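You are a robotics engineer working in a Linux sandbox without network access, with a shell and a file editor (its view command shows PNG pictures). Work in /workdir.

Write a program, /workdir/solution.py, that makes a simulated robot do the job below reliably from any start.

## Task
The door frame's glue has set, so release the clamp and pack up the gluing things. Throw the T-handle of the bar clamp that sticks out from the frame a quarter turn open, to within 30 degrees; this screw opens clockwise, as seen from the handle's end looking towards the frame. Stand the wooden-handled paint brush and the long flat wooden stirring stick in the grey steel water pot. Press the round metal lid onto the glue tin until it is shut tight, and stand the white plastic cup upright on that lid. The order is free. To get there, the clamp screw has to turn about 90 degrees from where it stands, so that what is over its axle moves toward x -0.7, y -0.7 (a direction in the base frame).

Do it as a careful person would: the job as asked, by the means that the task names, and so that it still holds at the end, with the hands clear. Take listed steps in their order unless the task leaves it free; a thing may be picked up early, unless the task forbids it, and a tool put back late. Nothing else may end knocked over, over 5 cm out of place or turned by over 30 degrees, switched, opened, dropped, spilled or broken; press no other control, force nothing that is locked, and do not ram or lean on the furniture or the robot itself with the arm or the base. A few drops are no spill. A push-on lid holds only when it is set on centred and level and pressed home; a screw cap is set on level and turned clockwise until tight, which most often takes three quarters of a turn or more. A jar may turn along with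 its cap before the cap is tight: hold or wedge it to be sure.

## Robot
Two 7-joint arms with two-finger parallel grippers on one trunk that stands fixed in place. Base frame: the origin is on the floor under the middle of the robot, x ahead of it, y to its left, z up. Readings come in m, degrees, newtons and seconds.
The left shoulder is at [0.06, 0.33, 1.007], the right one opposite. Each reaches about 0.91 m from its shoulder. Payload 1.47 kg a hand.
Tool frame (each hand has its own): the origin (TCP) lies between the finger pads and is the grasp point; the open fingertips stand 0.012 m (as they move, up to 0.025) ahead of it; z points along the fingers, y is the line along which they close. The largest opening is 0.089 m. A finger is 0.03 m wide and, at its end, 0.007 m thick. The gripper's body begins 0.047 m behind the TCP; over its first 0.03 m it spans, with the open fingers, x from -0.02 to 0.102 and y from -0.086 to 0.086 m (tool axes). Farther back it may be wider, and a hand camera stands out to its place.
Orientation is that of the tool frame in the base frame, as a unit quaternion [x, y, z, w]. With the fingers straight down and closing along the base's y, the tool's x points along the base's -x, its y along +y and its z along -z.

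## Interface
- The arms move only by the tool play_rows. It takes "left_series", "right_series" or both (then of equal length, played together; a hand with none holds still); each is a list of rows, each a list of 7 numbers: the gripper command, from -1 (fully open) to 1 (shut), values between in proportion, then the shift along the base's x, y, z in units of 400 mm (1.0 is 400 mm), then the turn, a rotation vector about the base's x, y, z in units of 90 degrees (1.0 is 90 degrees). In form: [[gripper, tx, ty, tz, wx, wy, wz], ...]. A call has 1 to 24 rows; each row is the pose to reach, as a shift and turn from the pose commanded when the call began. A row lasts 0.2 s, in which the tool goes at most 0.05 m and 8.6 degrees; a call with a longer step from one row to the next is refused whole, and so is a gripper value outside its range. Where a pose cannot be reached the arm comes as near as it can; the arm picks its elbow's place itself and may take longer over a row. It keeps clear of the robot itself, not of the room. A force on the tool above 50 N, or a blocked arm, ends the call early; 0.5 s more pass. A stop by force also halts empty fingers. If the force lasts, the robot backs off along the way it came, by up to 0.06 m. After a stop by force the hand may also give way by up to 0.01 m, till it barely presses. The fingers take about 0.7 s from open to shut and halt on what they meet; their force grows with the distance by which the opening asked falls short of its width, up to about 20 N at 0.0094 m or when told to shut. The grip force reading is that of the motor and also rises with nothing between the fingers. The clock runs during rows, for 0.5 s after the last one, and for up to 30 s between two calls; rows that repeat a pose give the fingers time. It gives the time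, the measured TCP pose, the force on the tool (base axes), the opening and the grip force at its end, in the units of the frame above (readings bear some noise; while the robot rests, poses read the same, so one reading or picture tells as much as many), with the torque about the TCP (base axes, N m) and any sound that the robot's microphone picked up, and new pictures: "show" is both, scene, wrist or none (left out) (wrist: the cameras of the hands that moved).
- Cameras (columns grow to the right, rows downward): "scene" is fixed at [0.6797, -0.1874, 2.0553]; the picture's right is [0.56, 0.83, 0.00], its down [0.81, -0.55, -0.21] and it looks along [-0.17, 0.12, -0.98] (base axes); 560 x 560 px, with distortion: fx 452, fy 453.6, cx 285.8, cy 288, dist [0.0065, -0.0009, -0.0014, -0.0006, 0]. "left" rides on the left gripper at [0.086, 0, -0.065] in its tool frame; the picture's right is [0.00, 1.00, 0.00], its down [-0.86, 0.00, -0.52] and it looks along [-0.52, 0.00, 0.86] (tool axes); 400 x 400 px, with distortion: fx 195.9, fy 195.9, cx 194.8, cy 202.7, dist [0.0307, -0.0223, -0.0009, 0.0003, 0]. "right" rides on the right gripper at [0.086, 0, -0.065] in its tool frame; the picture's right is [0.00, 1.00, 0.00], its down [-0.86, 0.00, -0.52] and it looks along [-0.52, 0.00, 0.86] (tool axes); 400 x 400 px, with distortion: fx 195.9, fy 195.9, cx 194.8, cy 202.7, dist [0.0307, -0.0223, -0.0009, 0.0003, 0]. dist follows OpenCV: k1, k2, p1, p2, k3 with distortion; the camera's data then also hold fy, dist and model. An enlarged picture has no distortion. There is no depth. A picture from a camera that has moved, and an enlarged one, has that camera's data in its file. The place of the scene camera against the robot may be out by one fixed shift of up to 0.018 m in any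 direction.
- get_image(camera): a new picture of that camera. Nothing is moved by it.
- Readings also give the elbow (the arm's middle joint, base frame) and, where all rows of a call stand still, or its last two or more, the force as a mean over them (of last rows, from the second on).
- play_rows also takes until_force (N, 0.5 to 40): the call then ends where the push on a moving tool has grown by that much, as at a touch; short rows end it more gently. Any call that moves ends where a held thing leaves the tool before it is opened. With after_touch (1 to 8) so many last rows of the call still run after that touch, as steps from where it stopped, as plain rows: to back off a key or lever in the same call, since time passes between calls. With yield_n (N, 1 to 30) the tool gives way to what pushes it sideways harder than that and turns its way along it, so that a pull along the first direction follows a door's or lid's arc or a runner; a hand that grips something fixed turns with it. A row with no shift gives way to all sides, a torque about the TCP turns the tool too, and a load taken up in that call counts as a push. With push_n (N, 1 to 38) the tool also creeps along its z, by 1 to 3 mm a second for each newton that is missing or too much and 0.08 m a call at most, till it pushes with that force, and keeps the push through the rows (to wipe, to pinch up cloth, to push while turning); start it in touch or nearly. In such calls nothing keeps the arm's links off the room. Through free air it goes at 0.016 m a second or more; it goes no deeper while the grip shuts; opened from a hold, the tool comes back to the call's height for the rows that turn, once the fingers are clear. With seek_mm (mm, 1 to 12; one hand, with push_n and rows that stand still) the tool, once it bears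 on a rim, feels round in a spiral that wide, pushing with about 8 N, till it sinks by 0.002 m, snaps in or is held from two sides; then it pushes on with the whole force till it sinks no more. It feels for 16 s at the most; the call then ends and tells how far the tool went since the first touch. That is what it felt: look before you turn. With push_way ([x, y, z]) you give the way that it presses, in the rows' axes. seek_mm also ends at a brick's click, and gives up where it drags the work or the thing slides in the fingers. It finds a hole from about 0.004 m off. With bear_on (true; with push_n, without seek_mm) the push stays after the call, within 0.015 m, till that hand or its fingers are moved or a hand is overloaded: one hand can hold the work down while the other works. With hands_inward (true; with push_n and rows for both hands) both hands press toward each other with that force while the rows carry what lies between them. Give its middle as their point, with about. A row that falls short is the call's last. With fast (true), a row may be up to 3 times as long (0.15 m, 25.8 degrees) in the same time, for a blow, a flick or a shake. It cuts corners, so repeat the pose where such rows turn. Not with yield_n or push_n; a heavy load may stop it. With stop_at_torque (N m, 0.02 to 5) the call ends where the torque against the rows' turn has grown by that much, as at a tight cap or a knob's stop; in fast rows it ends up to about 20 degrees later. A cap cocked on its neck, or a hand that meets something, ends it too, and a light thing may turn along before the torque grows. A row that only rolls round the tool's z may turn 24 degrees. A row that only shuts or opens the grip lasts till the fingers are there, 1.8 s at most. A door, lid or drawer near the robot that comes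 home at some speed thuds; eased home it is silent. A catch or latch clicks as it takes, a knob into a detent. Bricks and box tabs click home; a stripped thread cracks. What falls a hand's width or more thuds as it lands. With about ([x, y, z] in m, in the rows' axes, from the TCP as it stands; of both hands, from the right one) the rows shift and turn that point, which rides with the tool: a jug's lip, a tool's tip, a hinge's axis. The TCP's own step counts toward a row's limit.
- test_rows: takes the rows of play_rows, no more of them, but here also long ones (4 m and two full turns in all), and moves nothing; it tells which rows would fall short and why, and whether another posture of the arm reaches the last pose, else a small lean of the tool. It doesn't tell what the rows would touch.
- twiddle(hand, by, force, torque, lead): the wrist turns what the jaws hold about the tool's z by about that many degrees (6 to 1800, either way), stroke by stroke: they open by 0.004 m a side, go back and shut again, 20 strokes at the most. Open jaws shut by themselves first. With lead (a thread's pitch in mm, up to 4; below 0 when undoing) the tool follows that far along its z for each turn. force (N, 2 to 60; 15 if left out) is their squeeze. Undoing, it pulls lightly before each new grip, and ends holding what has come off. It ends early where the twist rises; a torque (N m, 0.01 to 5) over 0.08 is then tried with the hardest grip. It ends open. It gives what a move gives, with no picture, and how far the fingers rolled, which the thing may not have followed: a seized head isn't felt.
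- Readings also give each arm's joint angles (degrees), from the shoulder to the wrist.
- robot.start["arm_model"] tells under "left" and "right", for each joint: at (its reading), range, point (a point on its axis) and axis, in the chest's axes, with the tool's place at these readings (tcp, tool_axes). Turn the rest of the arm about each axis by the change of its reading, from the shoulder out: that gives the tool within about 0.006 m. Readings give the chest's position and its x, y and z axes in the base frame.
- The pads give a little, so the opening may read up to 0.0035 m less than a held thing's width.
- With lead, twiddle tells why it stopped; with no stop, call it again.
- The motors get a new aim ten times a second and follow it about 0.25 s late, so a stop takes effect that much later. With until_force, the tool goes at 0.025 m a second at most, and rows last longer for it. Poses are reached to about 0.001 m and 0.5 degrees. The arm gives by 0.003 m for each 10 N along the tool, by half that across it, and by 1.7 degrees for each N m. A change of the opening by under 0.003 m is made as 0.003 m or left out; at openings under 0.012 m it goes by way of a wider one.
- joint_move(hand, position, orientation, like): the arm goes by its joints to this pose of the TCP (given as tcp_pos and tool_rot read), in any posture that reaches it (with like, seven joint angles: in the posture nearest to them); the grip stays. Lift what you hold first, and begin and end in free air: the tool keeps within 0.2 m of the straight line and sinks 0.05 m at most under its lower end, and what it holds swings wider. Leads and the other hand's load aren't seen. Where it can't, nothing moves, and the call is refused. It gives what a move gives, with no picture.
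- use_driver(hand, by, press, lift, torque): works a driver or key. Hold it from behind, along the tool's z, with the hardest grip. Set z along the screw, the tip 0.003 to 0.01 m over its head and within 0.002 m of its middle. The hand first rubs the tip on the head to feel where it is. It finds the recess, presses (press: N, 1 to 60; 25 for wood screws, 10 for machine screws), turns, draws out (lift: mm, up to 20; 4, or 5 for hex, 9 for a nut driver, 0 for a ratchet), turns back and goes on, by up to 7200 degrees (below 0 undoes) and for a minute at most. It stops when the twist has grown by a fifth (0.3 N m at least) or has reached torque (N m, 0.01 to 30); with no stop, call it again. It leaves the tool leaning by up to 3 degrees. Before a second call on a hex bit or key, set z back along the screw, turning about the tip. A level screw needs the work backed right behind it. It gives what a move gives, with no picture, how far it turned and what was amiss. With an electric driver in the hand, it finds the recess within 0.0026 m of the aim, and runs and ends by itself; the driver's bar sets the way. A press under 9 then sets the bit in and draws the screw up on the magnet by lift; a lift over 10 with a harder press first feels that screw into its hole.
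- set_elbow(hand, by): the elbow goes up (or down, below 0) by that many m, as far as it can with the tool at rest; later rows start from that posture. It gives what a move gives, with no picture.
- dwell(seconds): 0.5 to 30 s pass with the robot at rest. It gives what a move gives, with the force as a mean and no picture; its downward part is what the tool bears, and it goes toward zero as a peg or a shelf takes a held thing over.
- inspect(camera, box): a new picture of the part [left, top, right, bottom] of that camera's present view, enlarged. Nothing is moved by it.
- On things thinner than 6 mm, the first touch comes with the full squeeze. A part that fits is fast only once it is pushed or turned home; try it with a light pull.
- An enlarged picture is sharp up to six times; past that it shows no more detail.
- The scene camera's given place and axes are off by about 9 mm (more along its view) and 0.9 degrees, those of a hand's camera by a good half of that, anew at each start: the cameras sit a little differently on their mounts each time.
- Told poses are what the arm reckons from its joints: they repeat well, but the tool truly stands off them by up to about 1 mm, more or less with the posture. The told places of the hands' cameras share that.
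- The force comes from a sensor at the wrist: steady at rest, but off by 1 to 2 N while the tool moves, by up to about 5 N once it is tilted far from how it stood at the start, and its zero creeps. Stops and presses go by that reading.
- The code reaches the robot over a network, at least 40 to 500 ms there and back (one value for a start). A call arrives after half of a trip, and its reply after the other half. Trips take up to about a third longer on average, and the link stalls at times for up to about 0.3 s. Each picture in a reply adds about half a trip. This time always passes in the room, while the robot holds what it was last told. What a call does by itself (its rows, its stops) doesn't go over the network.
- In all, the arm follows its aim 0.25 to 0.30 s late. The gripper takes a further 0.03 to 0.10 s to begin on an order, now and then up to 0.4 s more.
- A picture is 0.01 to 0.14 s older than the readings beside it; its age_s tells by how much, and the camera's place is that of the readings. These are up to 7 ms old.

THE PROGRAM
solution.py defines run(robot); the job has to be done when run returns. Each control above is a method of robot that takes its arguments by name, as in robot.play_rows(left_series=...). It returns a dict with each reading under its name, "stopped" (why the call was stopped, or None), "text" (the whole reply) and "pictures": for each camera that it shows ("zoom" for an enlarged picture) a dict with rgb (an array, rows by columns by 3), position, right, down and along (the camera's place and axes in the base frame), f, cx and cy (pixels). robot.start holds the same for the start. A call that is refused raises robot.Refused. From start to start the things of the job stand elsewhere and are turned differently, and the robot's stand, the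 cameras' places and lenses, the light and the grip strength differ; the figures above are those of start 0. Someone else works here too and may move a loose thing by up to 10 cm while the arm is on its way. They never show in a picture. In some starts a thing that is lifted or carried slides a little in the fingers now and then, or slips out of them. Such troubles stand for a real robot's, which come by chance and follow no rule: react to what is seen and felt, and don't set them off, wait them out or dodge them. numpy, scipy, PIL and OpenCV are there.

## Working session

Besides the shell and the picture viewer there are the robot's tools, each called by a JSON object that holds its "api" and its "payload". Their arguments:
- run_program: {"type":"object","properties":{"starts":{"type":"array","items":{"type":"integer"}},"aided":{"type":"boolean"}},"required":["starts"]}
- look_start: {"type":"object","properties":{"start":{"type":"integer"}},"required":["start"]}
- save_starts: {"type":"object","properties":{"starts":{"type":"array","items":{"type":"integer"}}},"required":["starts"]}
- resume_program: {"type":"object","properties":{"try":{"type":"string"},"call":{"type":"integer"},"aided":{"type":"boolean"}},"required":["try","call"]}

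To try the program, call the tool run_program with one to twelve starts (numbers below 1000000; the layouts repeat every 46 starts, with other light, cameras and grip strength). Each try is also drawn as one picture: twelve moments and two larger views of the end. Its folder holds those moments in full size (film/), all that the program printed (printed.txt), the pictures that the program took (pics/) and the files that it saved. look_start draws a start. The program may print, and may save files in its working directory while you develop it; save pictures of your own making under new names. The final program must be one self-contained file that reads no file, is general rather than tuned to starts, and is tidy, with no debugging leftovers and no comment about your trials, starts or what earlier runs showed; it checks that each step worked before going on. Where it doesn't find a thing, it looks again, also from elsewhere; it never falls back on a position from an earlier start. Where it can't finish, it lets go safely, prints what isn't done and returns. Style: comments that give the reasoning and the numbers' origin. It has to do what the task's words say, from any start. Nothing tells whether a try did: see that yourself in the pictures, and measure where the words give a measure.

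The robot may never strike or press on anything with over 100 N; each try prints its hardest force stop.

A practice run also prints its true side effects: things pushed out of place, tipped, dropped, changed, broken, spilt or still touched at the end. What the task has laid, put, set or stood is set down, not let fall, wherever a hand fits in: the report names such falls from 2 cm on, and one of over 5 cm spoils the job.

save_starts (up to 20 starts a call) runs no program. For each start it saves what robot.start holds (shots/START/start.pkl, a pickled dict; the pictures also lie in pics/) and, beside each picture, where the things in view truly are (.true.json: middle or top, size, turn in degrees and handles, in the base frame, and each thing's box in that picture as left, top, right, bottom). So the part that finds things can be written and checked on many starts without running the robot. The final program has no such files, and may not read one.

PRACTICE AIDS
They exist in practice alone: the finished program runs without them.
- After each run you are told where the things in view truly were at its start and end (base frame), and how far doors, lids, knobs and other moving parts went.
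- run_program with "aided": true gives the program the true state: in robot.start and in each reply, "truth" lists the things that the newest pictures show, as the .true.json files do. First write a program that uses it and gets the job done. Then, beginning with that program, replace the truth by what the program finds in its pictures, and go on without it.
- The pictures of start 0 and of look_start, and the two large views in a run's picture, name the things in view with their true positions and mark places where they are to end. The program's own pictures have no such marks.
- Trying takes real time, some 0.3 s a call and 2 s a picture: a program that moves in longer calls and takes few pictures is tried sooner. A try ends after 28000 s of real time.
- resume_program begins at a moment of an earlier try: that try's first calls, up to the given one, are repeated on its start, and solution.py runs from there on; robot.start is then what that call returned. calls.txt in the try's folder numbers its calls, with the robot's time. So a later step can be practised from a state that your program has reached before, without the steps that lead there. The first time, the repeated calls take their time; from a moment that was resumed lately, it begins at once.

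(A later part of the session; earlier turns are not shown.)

```bash
cd /workdir; sed -n 1,400p src/e_job.py
```

```text
# ------------------------------------------------------------------------------------ the job

PARK = np.array([-110.0, -35.0, 0.0, 115.0, 0.0, 100.0, 0.0])    # folded high, out to its own side
AZIMUTHS = range(0, 360, 20)
# What is looked at, how the hand is turned from pointing straight out, and from how far.
CALIBRATION_VIEWS = (("pot", 90, 0.22), ("tin", -90, 0.22), ("cup", 0, 0.24), ("tin", 90, 0.3), ("lid", 0, 0.3))
DRAG_OPENING = 0.02     # two fingertips side by side keep what they drag from spinning
OVERHANG = 0.030        # of the lid over the frame's edge: a good bite, its middle still 25 mm in
AWKWARD, HOPELESS = 4.5, 9.0    # costs of a grasp: a gap of millimetres and a joint near its limit; no way
CUP_GRIP = 0.071        # 5 mm under the rim's width: the thin cup gives and is held with about 8 N


@dataclass
class Rod:
    """The brush or the stick.  Its own frame: x toward the end that goes down, z out of its face."""
    half_length: float
    half_width: float
    thickness: float
    grips: dict         # where it may be held (along x from its middle): its width there
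    widths: tuple       # the limits of the opening when the fingers hold it
    opening: float      # of the fingers as they come down around it
    either_end: bool    # whether it may stand on either end

    def lying(self, thing):
        """Its own frame when it lies on the bench."""
        return pose(at_height(thing.place, BENCH + self.thickness / 2), turn(thing.azimuth * UP))

    def line(self, thing):
        """Points on the bench under its middle line."""
        return at_height(thing.place, BENCH) + np.outer(np.linspace(-1, 1, 13), self.half_length * thing.along)


RODS = {"brush": Rod(0.111, 0.026, 0.017, {-0.06: 0.028, -0.045: 0.024}, (0.015, 0.036), 0.05, False),
        "stick": Rod(0.151, 0.0105, 0.008, {-0.07: 0.02, -0.035: 0.02, -0.105: 0.02, 0.0: 0.02},
                     (0.005, 0.026), 0.042, True)}
STEPS = {"handle": "open the clamp", "lid": "press the lid onto the tin", "cup": "stand the cup on the lid",
         "brush": "stand the brush in the pot", "stick": "stand the stick in the pot"}


def fingertips_at(point, azimuth, tilt, opening):
    """The tool's pose at which the fingertips just touch a level face at this point."""
    tool = hand_pose(point, azimuth, tilt)
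    corner = (FINGER_HALF - 0.001) * abs(np.sin(np.radians(tilt)))      # the tips' edges are bevelled
    return shifted(backed(tool, tip_ahead(opening)), corner * UP)


def rod_grasp(rod, thing, end, grip, pitch):
    """The tool's pose to take a lying rod at, and the rod's own frame.

    The fingers point toward one end (1 or -1) by pitch, and the camera is on that end's side.  If
    that end goes down, the hand is above its grip once the rod is upright, and keeps the foot in view.
    """
    azimuth = thing.azimuth + 180.0 * (end < 0)
    frame = rod.lying(replace(thing, azimuth=azimuth) if rod.either_end else thing)
    # Tilted, the fingers cover the rod best about 9 mm behind the middle of their tips.
    point = at_height(thing.place, BENCH) + grip * frame[:3, 0] + 0.009 * min(pitch / 30, 1) * flat(azimuth)
    return fingertips_at(point, azimuth, pitch, rod.grips[grip]), frame


def rod_balls(rod, held):
    """Balls that cover a rod, in the tool frame; held is the rod's pose in that frame."""
    radius = max(rod.thickness / 2, 0.008)
    side = max(rod.half_width - radius, 0.0)
    points = np.unique([[x, y * side * (x > 0), 0.0] for y in (-1, 1)
                        for x in np.linspace(radius - rod.half_length, rod.half_length - radius, 9)], axis=0)
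    return np.column_stack([apply(held, points), np.full(len(points), radius)])


class Job:
    """The steps of the job, and what is known of the room and of how far the work has got."""

    def __init__(self, robot):
        self.arms = [Arm(robot, "right"), Arm(robot, "left")]
        self.eyes = Eyes(robot, self.arms)
        self.things = self.eyes.things
        self.clutter, self.hidden_clutter = [], []      # as the scene camera sees it, and where that is blind
        self.done, self.unseen = set(), set()
        self.scene = None           # the last survey's picture
        self.before = {}            # for each rod that has left its place, the picture from before that
        self.begun, self.failed = [], []        # first poses of the ways begun in this step, and of failed ones
        self.pot_side = None        # azimuth from the pot to the hand that stood the first rod in it

    # -------------------------------------------------------------------- the room and planning

    def thing_solid(self, name):
        """The room that a thing takes up, as it lies or as its step has left it."""
        thing, done = self.things[name], name in self.done
        if name == "handle":        # while it is unsure how the bar stands, both ways count
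            return Solid(thing.place, AXLE + 0.012 + BAR_HALF, 0.012, thing.azimuth, (0.01, BAR_HALF * (not done)))
        if name in RODS and done:       # it leans somewhere over the pot
            return Solid(self.things["pot"].place - 0.02 * thing.along, POT_FLOOR + 2 * RODS[name].half_length, 0.035,
                         thing.azimuth, (0.02, 0.0) if name == "brush" else (0.09, 0.06))
        if name in RODS:
            halves = RODS[name].half_length, RODS[name].half_width
            return Solid(thing.place, thing.place[2], 0.0, thing.azimuth, halves)
        radius = {"tin": TIN_RADIUS, "lid": LID_RADIUS, "cup": CUP_RADIUS, "pot": POT_RADIUS}[name]
        return Solid(thing.place, thing.place[2], radius)

    def solids(self, arm, without=()):
        """What this arm has to keep clear of, while the other one is parked."""
        other = self.arms[1 - self.arms.index(arm)]
        solids = {"plate": Solid(np.array([0.01, 0.0]), 0.745, halves=(0.14, 0.42)),
                  "mast": Solid(np.array([-0.05, 0.0]), 2.0, 0.05),
                  "other arm": Solid(other.chain.shoulder, 1.4, 0.16)}
        if other.parked:
            solids["other hand"] = Solid((other.chain.shoulder + other.place) / 2, 1.5, 0.25)
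        if "frame" not in self.things:      # nothing seen yet: stay over all that a bench may hold
            return {**solids, "bench": Solid(np.zeros(2), 1.0, halves=(2.0, 2.0))}
        solids.update(bench_solids(self.things["frame"]))
        solids.update({f"clutter {count}": solid for count, solid in enumerate(self.clutter + self.hidden_clutter)})
        solids.update({name: self.thing_solid(name) for name in self.things if name != "frame"})
        return {name: solid for name, solid in solids.items() if name not in without}

    def park(self, arm):
        """Fold the arm out of the other one's way and out of the scene camera's view of the things."""
        if not arm.parked:
            arm.travel(PARK, self.solids(arm))
            arm.parked = True

    def rate(self, ways, opening, touched=(), without=(), arm=None):
        """The ways that can be gone, best first.  Calling in the other arm costs a little."""
        rated = []
        for each in ([arm] if arm else self.arms) if ways else ():
            extra = 0.0 if each is self.arms[0] else 1.5
            rated += [replace(way, cost=way.cost + extra)
                      for way in rate_ways(each, ways, self.solids(each, without), opening, touched)]
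        return sorted(rated, key=lambda way: way.cost)

    def begin(self, ways, opening, touched=(), without=(), arm=None):
        """Take an arm to the first pose of the best way that the robot agrees to, and return it."""
        def cost(way):      # to come again from within 0.1 m and about 25 degrees of a failure costs more
            return way.cost + sum(np.abs((way.poses[0] - each) * [1, 1, 1, 4]).max() < 0.4 for each in self.failed)

        refusal = "no way within reach"
        for way in sorted(self.rate(ways, opening, touched, without, arm), key=cost)[:6]:
            arm = way.arm
            self.park(self.arms[1 - self.arms.index(arm)])
            if opening != arm.opening:
                arm.grip(opening)
            try:
                arm.travel(way.posture, self.solids(arm, without if arm.taken else ()), way.poses[0])
            except NoRoute as trouble:
                refusal = str(trouble)
                continue
            if arm.can_go(way.poses[1:]):
                self.begun.append(way.poses[0])
                return way
        raise NoRoute(refusal)

    def approach(self, name, make_way, choices, opening, touched=(), without=(), arm=None):
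        """Bring a hand to a way's second pose, close by a thing that two looks in a row show at rest.

        make_way(thing, *choice) lays a way out.  It is laid out again after each look; if the
        thing is no longer about where the plan had it, the planning begins again.
        """
        choices = list(choices)
        for _ in range(4):
            planned = self.things[name]
            ways = [replace(make_way(planned, *choice), note=choice) for choice in choices]
            way = self.begin(ways, opening, touched, without, arm)
            for looks in range(5):
                last, thing = self.things[name], self.eyes.look(way.arm, name)
                if apart(thing.place, planned.place) > 0.02 or abs(wrap(thing.azimuth - planned.azimuth)) > 8:
                    break
                way = replace(way, poses=make_way(thing, *way.note).poses)
                way.arm.move(way.poses[1])
                if looks and apart(thing.place, last.place) < 0.004:
                    return way
            way.arm.move(way.poses[0])
        raise Trouble(f"the {name} does not stay in one place")

    # ------------------------------------------------------------------------------ looking round

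    def view(self, target, azimuths=AZIMUTHS, distance=0.28):
        """A picture from a hand's camera over the target, as steep as can be; None if out of reach."""
        arm, target, ways = self.arms[0], at_height(target, TIN_TOP), []
        for azimuth, lean in product(azimuths, (-30, -15, 0, 15, 30)):
            sight = hand_pose(target, azimuth, lean)[:3, 2]
            axes = hand_pose(target, azimuth, lean + CAMERA_LEAN)[:3, :3]
            ways.append(Way([pose(target - distance * sight - axes @ CAMERA_PLACE, axes)], (lean / 20) ** 2))
        try:
            self.begin(ways, FULL_OPEN, arm=arm)
        except NoRoute:
            return None
        return self.eyes.picture(arm)

    def locate(self, name, scene):
        """Find a thing in the scene picture, or else with a hand's camera from several places."""
        def seen_in(picture):
            on_tin = name in self.things and name != "tin" and self.things[name].place[2] > TIN_TOP
            return picture and (on_tin and self.eyes.follow(name, picture) or self.eyes.find(name, picture))

        centre, reach = self.eyes.region(name)
        targets = [self.things[name].place] if name in self.things else []
        targets += [centre] + [centre + 0.45 * reach * flat(azimuth) for azimuth in (0, 90, 180, 270)]
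        if seen_in(scene) or any(seen_in(self.view(target)) for target in targets):
            return True
        self.unseen.add(name)
        return False

    def survey(self):
        """With the arms out of the way, see where everything is and whether what was done still holds."""
        for arm in self.arms:
            self.park(arm)
        scene, things = self.eyes.picture(), self.things
        self.scene, self.unseen = scene, set()
        for name in ("frame", "handle"):
            if name not in things and not self.locate(name, scene) and name == "frame":
                raise Trouble("the door frame is not to be seen")
        # What stands on top hides what is under it, and has gone along if the tin was moved.
        for name, under in (("cup", ("lid", "tin")), ("lid", ("tin",)), ("tin", ())):
            last = things.get(name)
            if self.locate(name, scene) and under and things[name].place[2] > TIN_TOP:
                if last and last.place[2] > TIN_TOP and apart(things[name].place, last.place) > 0.02:
                    for each in under:
                        things[each] = Thing(things[each].place + at_height(things[name].place - last.place, 0.0))
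                break
            if name not in self.unseen:
                self.done.discard(name)
        if self.done & set(RODS):       # they hide part of its rim, so it may go unnoticed where it was
            self.eyes.find("pot", scene)
        else:
            self.locate("pot", scene)
        for name in RODS:
            stands = name in self.before and "pot" in things and self.eyes.stands(name, self.before[name], scene)
            if not (stands and name in self.done) and self.locate(name, scene):
                self.done.discard(name)
                self.before.pop(name, None)
            elif stands:        # it may also have slipped out of the fingers into the pot
                self.done.add(name)
                self.unseen.discard(name)
        self.clutter = self.clutter_in(scene)

    def clutter_in(self, picture):
        frame = bench_solids(self.things["frame"])
        known = [self.thing_solid(name) for name in self.things if name != "frame"]
        return self.eyes.clutter(picture, known + [frame["stile"], frame["rail"]])

    def calibrate(self):
        """Look at the round things from several sides and heights, to learn how the cameras really sit.

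        These views also show the clutter that lies where the scene camera is blind.
        """
        arm, views = self.arms[0], []
        names = [name for name in ("lid", "tin", "cup", "pot") if name in self.things]
        for name, side, distance in CALIBRATION_VIEWS:
            if name in names:
                target = self.things[name].place
                azimuths = bearing(target - arm.chain.shoulder) + side + np.array([0, -20, 20])
                picture = self.view(target, azimuths, distance)
                if picture:
                    views.append(picture)
                    for each in names:
                        self.eyes.follow(each, picture, 0.06)
        self.eyes.calibrate()
        # The last view shows the frame's corner from close by, where the lid will be slid over its edge.
        close = self.eyes.follow("frame", self.eyes.picture(arm), 0.06)
        self.park(arm)
        for name in ("handle",) if close else ("frame", "handle"):
            self.eyes.find(name, self.eyes.picture())
        self.survey()
        for picture in views:
            picture.set_right(self.eyes.mounts[arm.side])
            self.hidden_clutter += [solid for solid in self.clutter_in(picture)
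                                    if np.isnan(self.scene.tones_at(solid.centre[None, None])).any()]

    # ---------------------------------------------------------------------- touching and holding

    def land(self, arm, goal, slack, force=2.0):
        """Lower the hand till it touches, which should be at the goal; returns how much higher it was."""
        if arm.place[2] > goal[2, 3] + slack + 0.006:
            arm.move(shifted(goal, (slack + 0.004) * UP), step=0.02)
        if not arm.feel(shifted(goal, -slack * UP), force):
            raise Trouble("the hand met nothing where it should have touched")
        high = arm.place[2] - goal[2, 3]
        if high > slack:
            raise Trouble("the hand touched something too early")
        return high

    def lift(self, arm, height, opening):
        """Lift what has been gripped, noting how to put it back should the rest go wrong."""
        arm.taken = way = Way([shifted(arm.pose, height * UP), arm.pose], note=opening, posture=arm.posture)
        arm.move(way.poses[0], step=0.01)
        way.posture = arm.posture
        if not arm.holds():
            raise Trouble("it slipped out of the fingers")

    def drag(self, name, strokes, azimuths):
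        """Slide a flat thing along with the fingertips, by the cheapest stroke that can be made.

        strokes(thing) lists them: where to touch down, the shift, how much deeper than the first
        touch to go, and the cost.  The hand's azimuths count from the thing's own.
        """
        def make_way(thing, number, azimuth, tilt):
            (point, shift, depth, cost), azimuth = strokes(thing)[number], thing.azimuth + azimuth
            if depth > 0 and tilt:      # tilted fingers press with the corners on the hand's side
                point = point + 0.013 * np.cos(np.radians(tilt)) * flat(azimuth)
            start = fingertips_at(point, azimuth, tilt, DRAG_OPENING)
            lifted = shifted(start, shift + 0.035 * UP)
            return Way([shifted(backed(start, 0.09), 0.02 * UP), shifted(start, 0.035 * UP), start,
                        shifted(start, shift), lifted, backed(lifted, 0.07)], cost + (tilt / 30) ** 2)

        choices = product(range(len(strokes(self.things[name]))), azimuths, (0, 15, 30, 45, 55))
        way = self.approach(name, make_way, choices, DRAG_OPENING,
                            (name, "bench") + ("stile", "rail", "tin") * (name == "lid"))
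        arm, thing = way.arm, self.things[name]
        _, shift, depth, _ = strokes(thing)[way.note[0]]
        start = shifted(way.poses[2], (self.land(arm, way.poses[2], 0.005) - depth) * UP)
        arm.push(start, shifted(start, shift), step=0.006)
        arm.move(*way.poses[4:])
        self.things[name] = replace(thing, place=thing.place + shift)
        self.eyes.look(arm, name)

    # -------------------------------------------------------------------------------- the clamp

    def open_clamp(self):
        """Push one end of the T-handle down and round with the shut fingers; about 2 N turn it.

        The handle's azimuth points along the screw to the frame.  Seen that way the screw opens
        clockwise, so the end on the right has to go down.  The hand leans to that side, the more so
        the farther the bar has turned, which keeps it clear of the end that rises.
        """
        def on_bar(handle, angle, lean, aside, roll, gap=0.0):
            tilt = lean + (50.0 - lean) * angle / 90.0
            spoke = turn(angle * handle.along) @ -handle.across
            face = np.cross(spoke, handle.along)
            corner = 0.007 * abs(np.sin(np.radians(tilt - angle)))      # a fingertip is 7 mm thick
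            point = handle.place + 0.062 * spoke + (BAR_RADIUS + corner + gap) * face
            tool = hand_pose(point, handle.azimuth + 90, tilt, roll) @ pose(np.zeros(3), turn([0, aside, 0]))
            return backed(tool, tip_ahead(0.0))

        def make_way(handle, *style):
            arc = [on_bar(handle, angle, *style) for angle in (0, 30, 60, 90)]
            away = shifted(arc[-1], -0.03 * handle.across)
            return Way([on_bar(handle, 0, *style, 0.13), on_bar(handle, 0, *style, 0.06), *arc,
                        away, shifted(away, 0.17 * UP)], abs(style[1]) / 25)

        styles = product((10, 30), (0, -15, 15, -30, 30), (90, -90))
        way = self.begin([replace(make_way(self.things["handle"], *style), note=style) for style in styles],
                         0.0, without=("handle",))
        arm = way.arm
        for pushes in range(4):
            angle = self.eyes.bar_angle(arm)
            handle = self.things["handle"]
            if abs(angle - 90) < 20:        # the angle is seen to within 10 degrees, and 30 are allowed
                return
            if not -25 < angle < 90 or pushes == 3:
                break
            # The bar may be a little higher than it looks, and the fingers have to start above it.
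            angle -= 10
            arm.move(on_bar(handle, angle, *way.note, 0.03))
            arm.push(*(on_bar(handle, each, *way.note) for each in np.linspace(angle, 91, 10)))
            arm.move(*make_way(handle, *way.note).poses[-2:])
        raise Trouble(f"the clamp's handle stands at {angle:.0f} degrees")

    # ---------------------------------------------------------------------------------- the lid

    def overhang(self, lid):
        """How far the lid lies out over the edge of the frame, or of the bench if it is down there."""
        frame = self.things["frame"]
        edge = 0.0 if lid.place[2] > FRAME else BENCH_MARGIN
        return (lid.place - frame.place) @ frame.across + LID_RADIUS - edge

    def slide_lid_out(self):
        """The lid is too wide for the jaws and too flat to lift: slide it out over the frame's edge."""
        frame = self.things["frame"]

        def strokes(lid):
            along = (lid.place - frame.place) @ frame.along
            wanted = np.clip(along, 0.05, 0.085) if lid.place[2] > FRAME else min(along, -0.09)
            shift = (OVERHANG - self.overhang(lid)) * frame.across + (wanted - along) * frame.along
            # Pressed a little behind its middle it cannot tip over the edge; it creeps back by 8 %.
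            return [(lid.place - 0.008 * frame.across, 1.08 * shift, 0.0012, 0.0)]

        for _ in range(4):
            if abs(self.overhang(self.things["lid"]) - OVERHANG) < 0.006:
                return
            self.drag("lid", strokes, AZIMUTHS)
        raise Trouble("the lid does not slide to the edge")

    def carry_lid(self):
        """Pinch the overhanging part with level fingers and lay the lid on the tin's rim."""
        frame, lid, tin = (self.things[name] for name in ("frame", "lid", "tin"))
        inside = LID_RADIUS - self.overhang(lid)     # from the lid's middle to the edge under it
        ways = []
        for skew, roll, swing in product((0, -10, 10, -20, 20, -30, 30), (90, -90), range(-120, 121, 20)):
            azimuth = frame.azimuth - 90 + skew
            # The lower finger stops 3 mm short of the frame's side, and later 4 mm outside the tin.
            reach = (inside + 0.003 + FINGER_HALF * abs(np.sin(np.radians(skew)))) / np.cos(np.radians(skew))
            pinch = hand_pose(lid.place - LID_THICK / 2 * UP, azimuth, 90, roll)
            pinch = backed(pinch, reach + tip_ahead(0.024))
            laid = hand_pose(tin.place + LID_THICK / 2 * UP, azimuth + swing, 90, roll)
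            laid = backed(laid, TIN_RADIUS + 0.004 + tip_ahead(0.018))
            over = shifted(laid, 0.03 * UP)
            ways.append(Way([shifted(backed(pinch, 0.05), 0.11 * UP), backed(pinch, 0.05), pinch,
                             shifted(pinch, (over[2, 3] - pinch[2, 3]) * UP), over, laid, backed(laid, 0.045),
                             shifted(backed(laid, 0.045), 0.08 * UP)],
                            (skew / 20) ** 2 + abs(swing) / 90, note=reach))
```

```bash
cd /workdir; sed -n 400,810p src/e_job.py
```

```text
                            (skew / 20) ** 2 + abs(swing) / 90, note=reach))
        way = self.begin(ways, 0.024, touched=("stile", "bench", "tin"), without=("lid",))
        arm, pinch, laid = way.arm, way.poses[2], way.poses[5]
        if self.eyes.moved("lid") or self.eyes.moved("tin"):
            raise Trouble("the lid or the tin has been moved")
        arm.move(way.poses[1], backed(pinch, 0.035))
        if arm.feel(pinch, 3.0):
            if apart(arm.place, pinch[:3, 3]) > 0.006:
                raise Trouble("the fingers ran into something beside the lid")
            arm.move(backed(arm.pose, 0.002))
        arm.grip(0.0)
        if not 0.004 < arm.width < 0.012:
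            raise Trouble("the fingers missed the lid")
        self.lift(arm, 0.015, 0.024)
        arm.move(*way.poses[3:5], step=0.025)
        self.land(arm, laid, 0.008, 1.5)
        arm.taken = None
        arm.grip(0.018)
        middle = backed(arm.pose, -way.note - tip_ahead(0.024))[:3, 3]
        self.things["lid"] = Thing(at_height(middle, TIN_TOP + LID_THICK))
        arm.move(backed(arm.pose, 0.045), step=0.01)
        arm.move(way.poses[7])

    def seat_lid(self):
        """Slide the lid over the rim till its plug drops into the opening, which centres it."""
        tin = self.things["tin"]

        def strokes(lid):
            # Pressed behind its middle it stays level.  Once it has dropped in, the fingers slip on.
            toward = unit(at_height(tin.place - lid.place, 0.0))
            return [(lid.place - 0.01 * toward, (1.08 * apart(tin.place, lid.place) + 0.003) * toward, 0.0015, 0.0)]

        for _ in range(4):
            if apart(self.things["lid"].place, tin.place) < 0.004:      # the two are seen to within 2 mm each
                return
            self.drag("lid", strokes, AZIMUTHS)

    def press_lid(self):
        """Press the middle of the lid harder and harder, till it snaps home; tells whether it is shut."""
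        def make_way(lid, azimuth):
            touch = fingertips_at(at_height(lid.place, LID_SHUT), azimuth, 0, DRAG_OPENING)
            return Way([shifted(touch, 0.09 * UP), shifted(touch, 0.03 * UP), touch, shifted(touch, -0.005 * UP)])
        way = self.approach("lid", make_way, product(AZIMUTHS), DRAG_OPENING, touched=("lid", "tin"))
        arm, touch = way.arm, way.poses[2]
        rest = arm.force
        self.land(arm, touch, 0.006)
        for _ in range(24):
            push = arm.force - rest
            # The arm gives sideways as it presses; going with that force keeps the tin from tipping.
            # It gives 0.3 mm a newton, so each step of 2.5 mm adds 8 N at the most.
            arm.push(shifted(arm.aim, 0.0003 * at_height(push, 0.0) - 0.0025 * UP))
            snapped = "snap" in arm.text or "click" in arm.text
            if snapped or (arm.force - rest)[2] > 44.0:     # a push fit takes 45 N at the most
                break
        arm.push(shifted(touch, 0.007 * UP))
        high = self.land(arm, touch, 0.006)
        arm.move(way.poses[0])
        # Loose in the opening the lid stands 1 mm higher than shut, and on the rim 3 mm.
        return snapped or high < 0.0008

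    def shut_tin(self):
        """Bring the lid onto the tin unless it lies there, centre it and press it home."""
        if self.things["lid"].place[2] < TIN_TOP:
            self.slide_lid_out()
            self.carry_lid()
        self.seat_lid()
        if not self.press_lid():
            raise Trouble("the lid did not snap home")
        self.things["lid"] = Thing(at_height(self.things["lid"].place, LID_SHUT))

    # ---------------------------------------------------------------------------------- the cup

    def stack_cup(self):
        """Take the cup just under its rim, lightly, and set it down on the middle of the lid."""
        def make_way(cup, azimuth, tilt, swing):
            grasp = hand_pose(cup.place - 0.006 * UP, azimuth, tilt)
            placed = hand_pose(self.things["lid"].place + (CUP_HEIGHT - 0.006) * UP, azimuth + swing, tilt)
            over, lifted = shifted(placed, 0.025 * UP), shifted(grasp, 0.03 * UP)
            # A stretched arm cannot lift straight up, so a far cup comes nearer as it rises.
            share = 1.0 - 0.2 / max(apart(cup.place, placed[:3, 3]), 0.2)
            high = shifted(grasp, at_height(share * (placed - grasp)[:3, 3], over[2, 3] - grasp[2, 3]))
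            return Way([backed(grasp, 0.13), backed(grasp, 0.07), grasp, lifted, high, over, placed,
                        backed(placed, 0.08), shifted(backed(placed, 0.1), 0.03 * UP)],
                       ((tilt - 35) / 20) ** 2 + abs(swing) / 120)
        way = self.approach("cup", make_way,
                            product(AZIMUTHS, (20, 35, 45, 55, 62), range(-120, 121, 30)),
                            FULL_OPEN, touched=("cup",))
        arm, placed = way.arm, way.poses[6]
        if arm.feel(way.poses[2], 2.5):
            raise Trouble("a finger met the cup's rim")
        arm.grip(CUP_GRIP)
        if not arm.holds() or arm.width > 0.08:
            raise Trouble("the fingers missed the cup")
        self.lift(arm, 0.03, FULL_OPEN)
        if self.eyes.moved("lid"):
            self.things["tin"] = Thing(at_height(self.things["lid"].place, TIN_TOP))
            raise Trouble("the tin has been moved")
        arm.move(*way.poses[4:6], step=0.025)
        self.land(arm, placed, 0.012, 1.5)
        arm.taken = None
        arm.grip(FULL_OPEN)
        self.things["cup"] = Thing(self.things["lid"].place + CUP_HEIGHT * UP)
        arm.move(backed(arm.pose, 0.08), step=0.02)
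        if apart(self.eyes.look(arm, "cup").place, self.things["lid"].place) > 0.02:
            raise Trouble("the cup is not on the middle of the lid")
        arm.move(way.poses[8])

    # -------------------------------------------------------------------------- brush and stick

    def ways_into_pot(self, name, held, nudge=0.0):
        """Ways to stand the held rod in the pot, with the hand on any side and nudged toward that side.

        The first rod is leant away from the hand.  That leaves a gap for the second one, whose
        middle is 12 mm to the hand's side at the rim, and 20 mm at the floor.
        """
        rod, pot, ways = RODS[name], self.things["pot"], []
        sides = AZIMUTHS if self.pot_side is None else self.pot_side + np.arange(-30, 31, 15)
        for side in sides:
            toward = flat(side)

            def tool_at(height, lean, aside=0.0):
                foot = at_height(pot.place, height) + (aside + nudge) * toward
                if self.pot_side is not None:
                    foot += (0.02 - 0.09 * (height - POT_FLOOR)) * flat(self.pot_side)
                axes = turn(-lean * np.cross(UP, toward)) @ np.column_stack([-UP, np.cross(toward, -UP), toward])
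                return pose(foot - rod.half_length * axes[:, 0], axes) @ np.linalg.inv(held)
            leant = tool_at(POT_FLOOR + 0.002, 6.0)
            away = shifted(backed(leant, 0.05), 0.02 * toward)
            ways.append(Way([tool_at(POT_TOP + 0.055, 0, 0.06), tool_at(POT_TOP + 0.035, 0), tool_at(POT_FLOOR, 0),
                             leant, away, shifted(away, 0.04 * toward + 0.03 * UP)],
                            0.0 if self.pot_side is None else abs(side - self.pot_side) / 40,
                            rod_balls(rod, held), side))
        return ways

    def ways_onto_bench(self, name, held, spots):
        """Ways to lay the held rod down at any of the spots, each of which comes with its cost."""
        rod, ways = RODS[name], []
        for cost, spot in spots:
            laid = rod.lying(spot) @ np.linalg.inv(held)
            ways.append(Way([shifted(laid, 0.11 * UP), laid, shifted(laid, 0.07 * UP)], cost, rod_balls(rod, held)))
        return ways

    def rod_styles(self, name, spots=None):
        """The grasps (end, place on the rod, pitch) in which it can be stood in the pot, and their costs.

        With spots given, the grasps in which it can be laid down at one of them.
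        """
        rod, styles = RODS[name], {}
        ends = (1, -1) if spots and not rod.either_end else (1,)
        pitches = (55, 45, 30, 15, 0) if spots else (45, 30, 15, 0)
        for end, (rank, grip), pitch in product(ends, enumerate(rod.grips), pitches):
            grasp, frame = rod_grasp(rod, self.things[name], end, grip, pitch)
            held = np.linalg.inv(grasp) @ frame
            ways = self.ways_onto_bench(name, held, spots) if spots else self.ways_into_pot(name, held)
            touched = ("bench",) if spots else ("pot", "bench", "brush")
            for best in self.rate(ways, rod.opening, touched, (name,), self.arms[0])[:1]:
                for each in (1, -1) if rod.either_end else (end,):
                    styles[each, grip, pitch] = best.cost + 0.5 * rank + ((pitch - 30) / 30) ** 2
        if not styles and not spots:
            raise NoRoute(f"no way to stand the {name} in the pot")
        return styles

    def way_to_rod(self, name, thing, style, cost):
        grasp = rod_grasp(RODS[name], thing, *style)[0]
        inward = unit(at_height(self.arms[0].chain.shoulder - thing.place, 0.0))
        return Way([shifted(grasp, 0.11 * UP + 0.03 * inward), shifted(grasp, 0.04 * UP), grasp], cost)

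    def strains(self, name, styles, things):
        """For each way that the rod might lie, what its best grasp would cost over an easy one."""
        easy, result = min(styles.values()), np.full(len(things), HOPELESS)
        ways = [replace(self.way_to_rod(name, thing, style, cost - easy), note=number)
                for number, thing in enumerate(things) for style, cost in styles.items()]
        for way in reversed(self.rate(ways, RODS[name].opening, ("bench",), (name,), self.arms[0])):
            result[way.note] = way.cost
        return result

    def gaps(self, name, lines, without=()):
        """How far the rod would be from each other thing, if it lay on each of these lines."""
        solids = self.solids(self.arms[0], (name, "bench", *without)).values()
        return np.array([solid.distance(lines).min(-1) for solid in solids]) - RODS[name].half_width

    def on_bench(self, lines):
        """Whether all of a line lies safely inside the bench's front edge."""
        frame = self.things["frame"]
        return ((lines - frame.place) @ frame.across).max(-1) < -0.01

    def free_spots(self, name, styles):
        """Where the rod could lie in plain view with room around it and be easy to take, and the costs."""
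        thing, shoulder = self.things[name], self.arms[0].chain.shoulder
        grid = level_grid(self.eyes.region(name)[0], np.arange(-0.3, 0.31, 0.05)).reshape(-1, 3)
        # Between 0.35 and 0.7 m from the shoulder the hand can be turned most freely.
        spots = [Thing(at_height(place, thing.place[2]), azimuth) for place in grid
                 if 0.35 < apart(place, shoulder) < 0.7 for azimuth in range(0, 360, 30)]
        lines = np.array([RODS[name].line(spot) for spot in spots])
        gaps = self.gaps(name, lines).min(0)
        free = (gaps > 0.02) & self.on_bench(lines) & np.isfinite(self.scene.tones_at(lines)).all((1, 2))
        costs = 20 * np.maximum(0.07 - gaps, 0) + [3 * apart(spot.place, thing.place) for spot in spots]
        numbers = sorted(np.flatnonzero(free), key=lambda number: costs[number])[:150]
        strains = self.strains(name, styles, [spots[number] for number in numbers])
        return sorted(((costs[number] + strain, spots[number]) for number, strain in zip(numbers, strains)
                       if strain < AWKWARD - 1), key=lambda each: each[0])[:30]

    def lay_rod_anew(self, name, styles, spots):
        """Take the rod in one of these grasps, and lay it down at one of the spots."""
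        arm, (held, _) = self.arms[0], self.pick_rod(name, styles)
        way = self.begin(self.ways_onto_bench(name, held, spots), arm.opening, ("bench",), (name,), arm)
        arm.move(shifted(way.poses[1], 0.025 * UP), step=0.02)
        arm.feel(shifted(way.poses[1], -0.006 * UP), 3.0)
        arm.taken, arm.load = None, NO_LOAD
        arm.grip(RODS[name].opening)
        arm.move(way.poses[2], step=0.02)
        self.survey()

    def drag_rod(self, name, styles, strain):
        """Drag the rod to where it is easier to take than with this strain; tells whether there was a way."""
        rod, thing, shoulder, options = RODS[name], self.things[name], self.arms[0].chain.shoulder, []
        shifts = [length * flat(azimuth) for azimuth, length in product(range(0, 360, 30), (0.05, 0.1))]
        moved = [replace(thing, place=thing.place + shift) for shift in shifts]
        for shift, then in zip(shifts, self.strains(name, styles, moved)):
            swept = rod.line(thing) + np.linspace(0, 1, 9)[:, None, None] * shift
            gaps, firm = self.gaps(name, swept), self.gaps(name, swept, RODS)     # the other rod may give way
            if firm.min() > min(0.015, firm[:, 0].min() - 0.002) and self.on_bench(swept[-1]):
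                nearer = apart(thing.place, shoulder) - apart(thing.place + shift, shoulder)
                # A pushed rod may also turn, which swings its ends by up to 5 cm.
                closing = (gaps[:, 0].clip(max=0.05) - gaps.min(1)).max()
                options.append((then + 5 * np.linalg.norm(shift) - 8 * nearer + 40 * max(closing, 0.0), shift))
        options = sorted((each for each in options if each[0] < strain), key=lambda each: each[0])[:12]

        def strokes(seen):
            if apart(seen.place, thing.place) > 0.02:
                raise Trouble(f"the {name} has been moved")
            # Sweeping it squarely from behind is surest.  Where there is no room for that, it is pressed on.
            result = [(seen.place, shift, 0.002, cost + 4.0) for cost, shift in options]
            for cost, shift in options:
                side = np.sign(shift @ thing.across) * thing.across
                if unit(shift) @ side > 0.45:
                    behind = at_height(seen.place, BENCH) - (rod.half_width + FINGER_HALF + 0.005) * side
                    result.append((behind, shift + 0.007 * side, -0.002, cost + 4.0 * (1 - unit(shift) @ side)))
            return result
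        # With the fingertips side by side along the rod, it does not spin.  The brush is wide enough
        # to be pressed on with them in any direction.
        try:
            self.drag(name, strokes, range(0, 360, 15) if name == "brush" else (-105, -90, -75, 75, 90, 105))
        except NoRoute:
            return False
        return True

    def ready_rod(self, name):
        """See to a rod that lies too far out, the wrong way round or too close to other things.

        Gives the grasps in which it can be stood in the pot.
        """
        styles = self.rod_styles(name)
        for _ in range(4):
            lying = [self.things[name]]
            strain = self.strains(name, styles, lying)[0]
            if strain < AWKWARD:
                break
            spots = self.free_spots(name, styles)
            others = spots and self.rod_styles(name, spots)
            if others and self.strains(name, others, lying)[0] < strain - 1:
                self.lay_rod_anew(name, others, spots)
            elif not self.drag_rod(name, others or styles, strain):
                break
        return styles

    def pick_rod(self, name, styles):
        """Pick the rod up in one of these grasps; gives its pose in the hand, and the grasp's end."""
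        rod, arm = RODS[name], self.arms[0]
        way = self.approach(name, lambda thing, *style: self.way_to_rod(name, thing, style, styles[style]),
                            styles, rod.opening, (name, "bench"), arm=arm)
        self.land(arm, way.poses[2], 0.005)
        arm.move(shifted(arm.pose, 0.0015 * UP))
        arm.grip(0.0)
        if not rod.widths[0] < arm.width < rod.widths[1]:
            raise Trouble(f"the fingers missed the {name}")
        held = np.linalg.inv(arm.pose) @ rod_grasp(rod, self.things[name], *way.note)[1]
        held[1, 3] = 0.0        # the fingers have centred it
        if arm.width < 0.013:       # a stick that stood on its edge has its middle 6 mm higher
            held = shifted(held, 0.006 * held[:3, 2])
        self.before[name] = self.scene
        self.lift(arm, 0.04, rod.opening)
        arm.load = rod_balls(rod, held)
        # It rises straight up unless the arm is too stretched for that, or a tall thing stands close by.
        exits = [Way([arm.pose, shifted(arm.pose, 0.07 * UP + aside)], 10 * np.linalg.norm(aside), arm.load)
                 for aside in [np.zeros(3)] + [0.03 * flat(azimuth) for azimuth in range(0, 360, 45)]]
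        exits = rate_ways(arm, exits, self.solids(arm, (name,)), arm.width, posture=arm.posture) or exits
        arm.move(exits[0].poses[1], step=0.02)
        return held, way.note[0]

    def stand_in_pot(self, name):
        """Pick the rod up, lower it by feel to the pot's floor, lean it on the rim and let go."""
        if name == "brush" and not {"stick"} & (self.done | self.unseen):
            # Once the brush stands, it may bar the way to a stick that lies far out.
            self.ready_rod("stick")
        rod, arm, (held, end) = RODS[name], self.arms[0], self.pick_rod(name, self.ready_rod(name))
        # A rod that has pivoted unseen between the pads misses toward the hand, or away from it.
        for nudge in (0.0, -0.009, 0.009, -0.018, 0.0):
            held = self.eyes.in_hand(arm, name, held, end)
            arm.load = rod_balls(rod, held)
            way = self.begin(self.ways_into_pot(name, held), arm.opening, ("pot", "bench", "brush"), (name,), arm)
            if self.eyes.moved("pot"):
                continue
            held = self.eyes.in_hand(arm, name, held, end)
            poses = next(each for each in self.ways_into_pot(name, held, nudge) if each.note == way.note).poses
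            arm.move(poses[1], step=0.02)
            arm.feel(shifted(poses[2], -0.035 * UP), 1.5)
            high = arm.place[2] - poses[2][2, 3]
            # The bench feels like the pot's floor, so it is seen to that the rod has not been turned aside.
            foot = apply(arm.pose @ self.eyes.in_hand(arm, name, held, end), np.array([[rod.half_length, 0, 0]]))[0]
            inside = apart(foot, self.things["pot"].place) < POT_RADIUS + 0.005 and not self.eyes.moved("pot")
            # 3 cm short of the floor its foot is still 6 cm deep in the pot; it is wedged by the other rod.
            if inside and high < 0.03:
                break
            arm.move(poses[1], poses[0], step=0.02)
        else:
            raise Trouble(f"the {name} does not go down into the pot")
        if high > 0.005:
            arm.feel(shifted(poses[2], -0.004 * UP), 3.0)
        arm.feel(shifted(poses[3], (arm.pose - poses[2])[:3, 3]), 1.5)
        arm.taken, arm.load = None, NO_LOAD
        arm.grip(0.045)
        self.done.add(name)
        self.pot_side = way.note if self.pot_side is None else self.pot_side
        self.things[name] = Thing(self.things["pot"].place, way.note)
        arm.move(*poses[4:], step=0.02)

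    # ------------------------------------------------------------------------- all of the steps

    def withdraw(self, arm):
        """Draw the hand back from whatever it is at: along the fingers, then up, as far as the arm can."""
        for goal in (backed(arm.pose, 0.05), shifted(backed(arm.pose, 0.06), 0.07 * UP)):
            try:
                arm.move(goal, step=0.02)
            except Trouble:
                pass

    def put_back(self, arm):
        """Set what is still in the hand down where it was taken from, and let go."""
        way = arm.taken
        if arm.holds():
            try:
                arm.move(shifted(arm.pose, np.clip(1.12 - arm.place[2], 0.0, 0.13) * UP), step=0.02)
                arm.travel(way.posture, self.solids(arm, RODS), way.poses[0])
                arm.feel(shifted(way.poses[1], -0.005 * UP), 2.0)
            except Trouble as trouble:
                print(f"  could not put it back: {trouble}")
        arm.taken, arm.load = None, NO_LOAD
        arm.grip(way.note)

    def let_go(self):
        """Leave the hands empty and clear of whatever they were at."""
        for arm in self.arms:
            if arm.taken:
                self.put_back(arm)
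            if not arm.parked:
                if arm.holds():
                    arm.grip(min(arm.width + 0.015, FULL_OPEN))
                self.withdraw(arm)

    def attempt(self, name, *actions):
        """Do the actions; after trouble, tell of it and get the hands clear.  Tells whether all went well."""
        self.begun = []
        try:
            for action in actions:
                action()
            return True
        except Trouble as trouble:
            print(f"{name}: {trouble}")
        self.failed += self.begun[-1:]
        try:
            self.let_go()
        except Trouble as trouble:
            print(f"{name}: while drawing back: {trouble}")
        return False

    def work(self):
        """Take the first step that is open and can be done, look the bench over, and so on."""
        steps = {"handle": (self.open_clamp, ()), "lid": (self.shut_tin, ("tin",)), "cup": (self.stack_cup, ("lid",)),
                 "brush": (lambda: self.stand_in_pot("brush"), ("pot",)),
                 "stick": (lambda: self.stand_in_pot("stick"), ("pot",))}
        tries = dict.fromkeys(steps, 0)
        if not any(self.attempt("looking round", self.survey, self.calibrate) for _ in range(3)):
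            return
        while True:
            ready = [name for name, (_, needs) in steps.items()
                     if name not in self.done and tries[name] < 8 and {name, *needs} <= set(self.things) - self.unseen
                     and (name != "cup" or "lid" in self.done)]
            if not ready:
                return
            name = ready[0]
            tries[name] += 1
            if self.attempt(name, steps[name][0]):
                self.done.add(name)
            if not any(self.attempt("looking round", self.survey) for _ in range(3)):
                return


def run(robot):
    """Do the job, and tell of whatever is left undone."""
    job = Job(robot)
    job.work()
    for name, step in STEPS.items():
        if name not in job.done:
            print(f"Not done: {step}.")
        elif name in job.unseen:
            print(f"Done, but not seen to hold at the end: {step}.")
```

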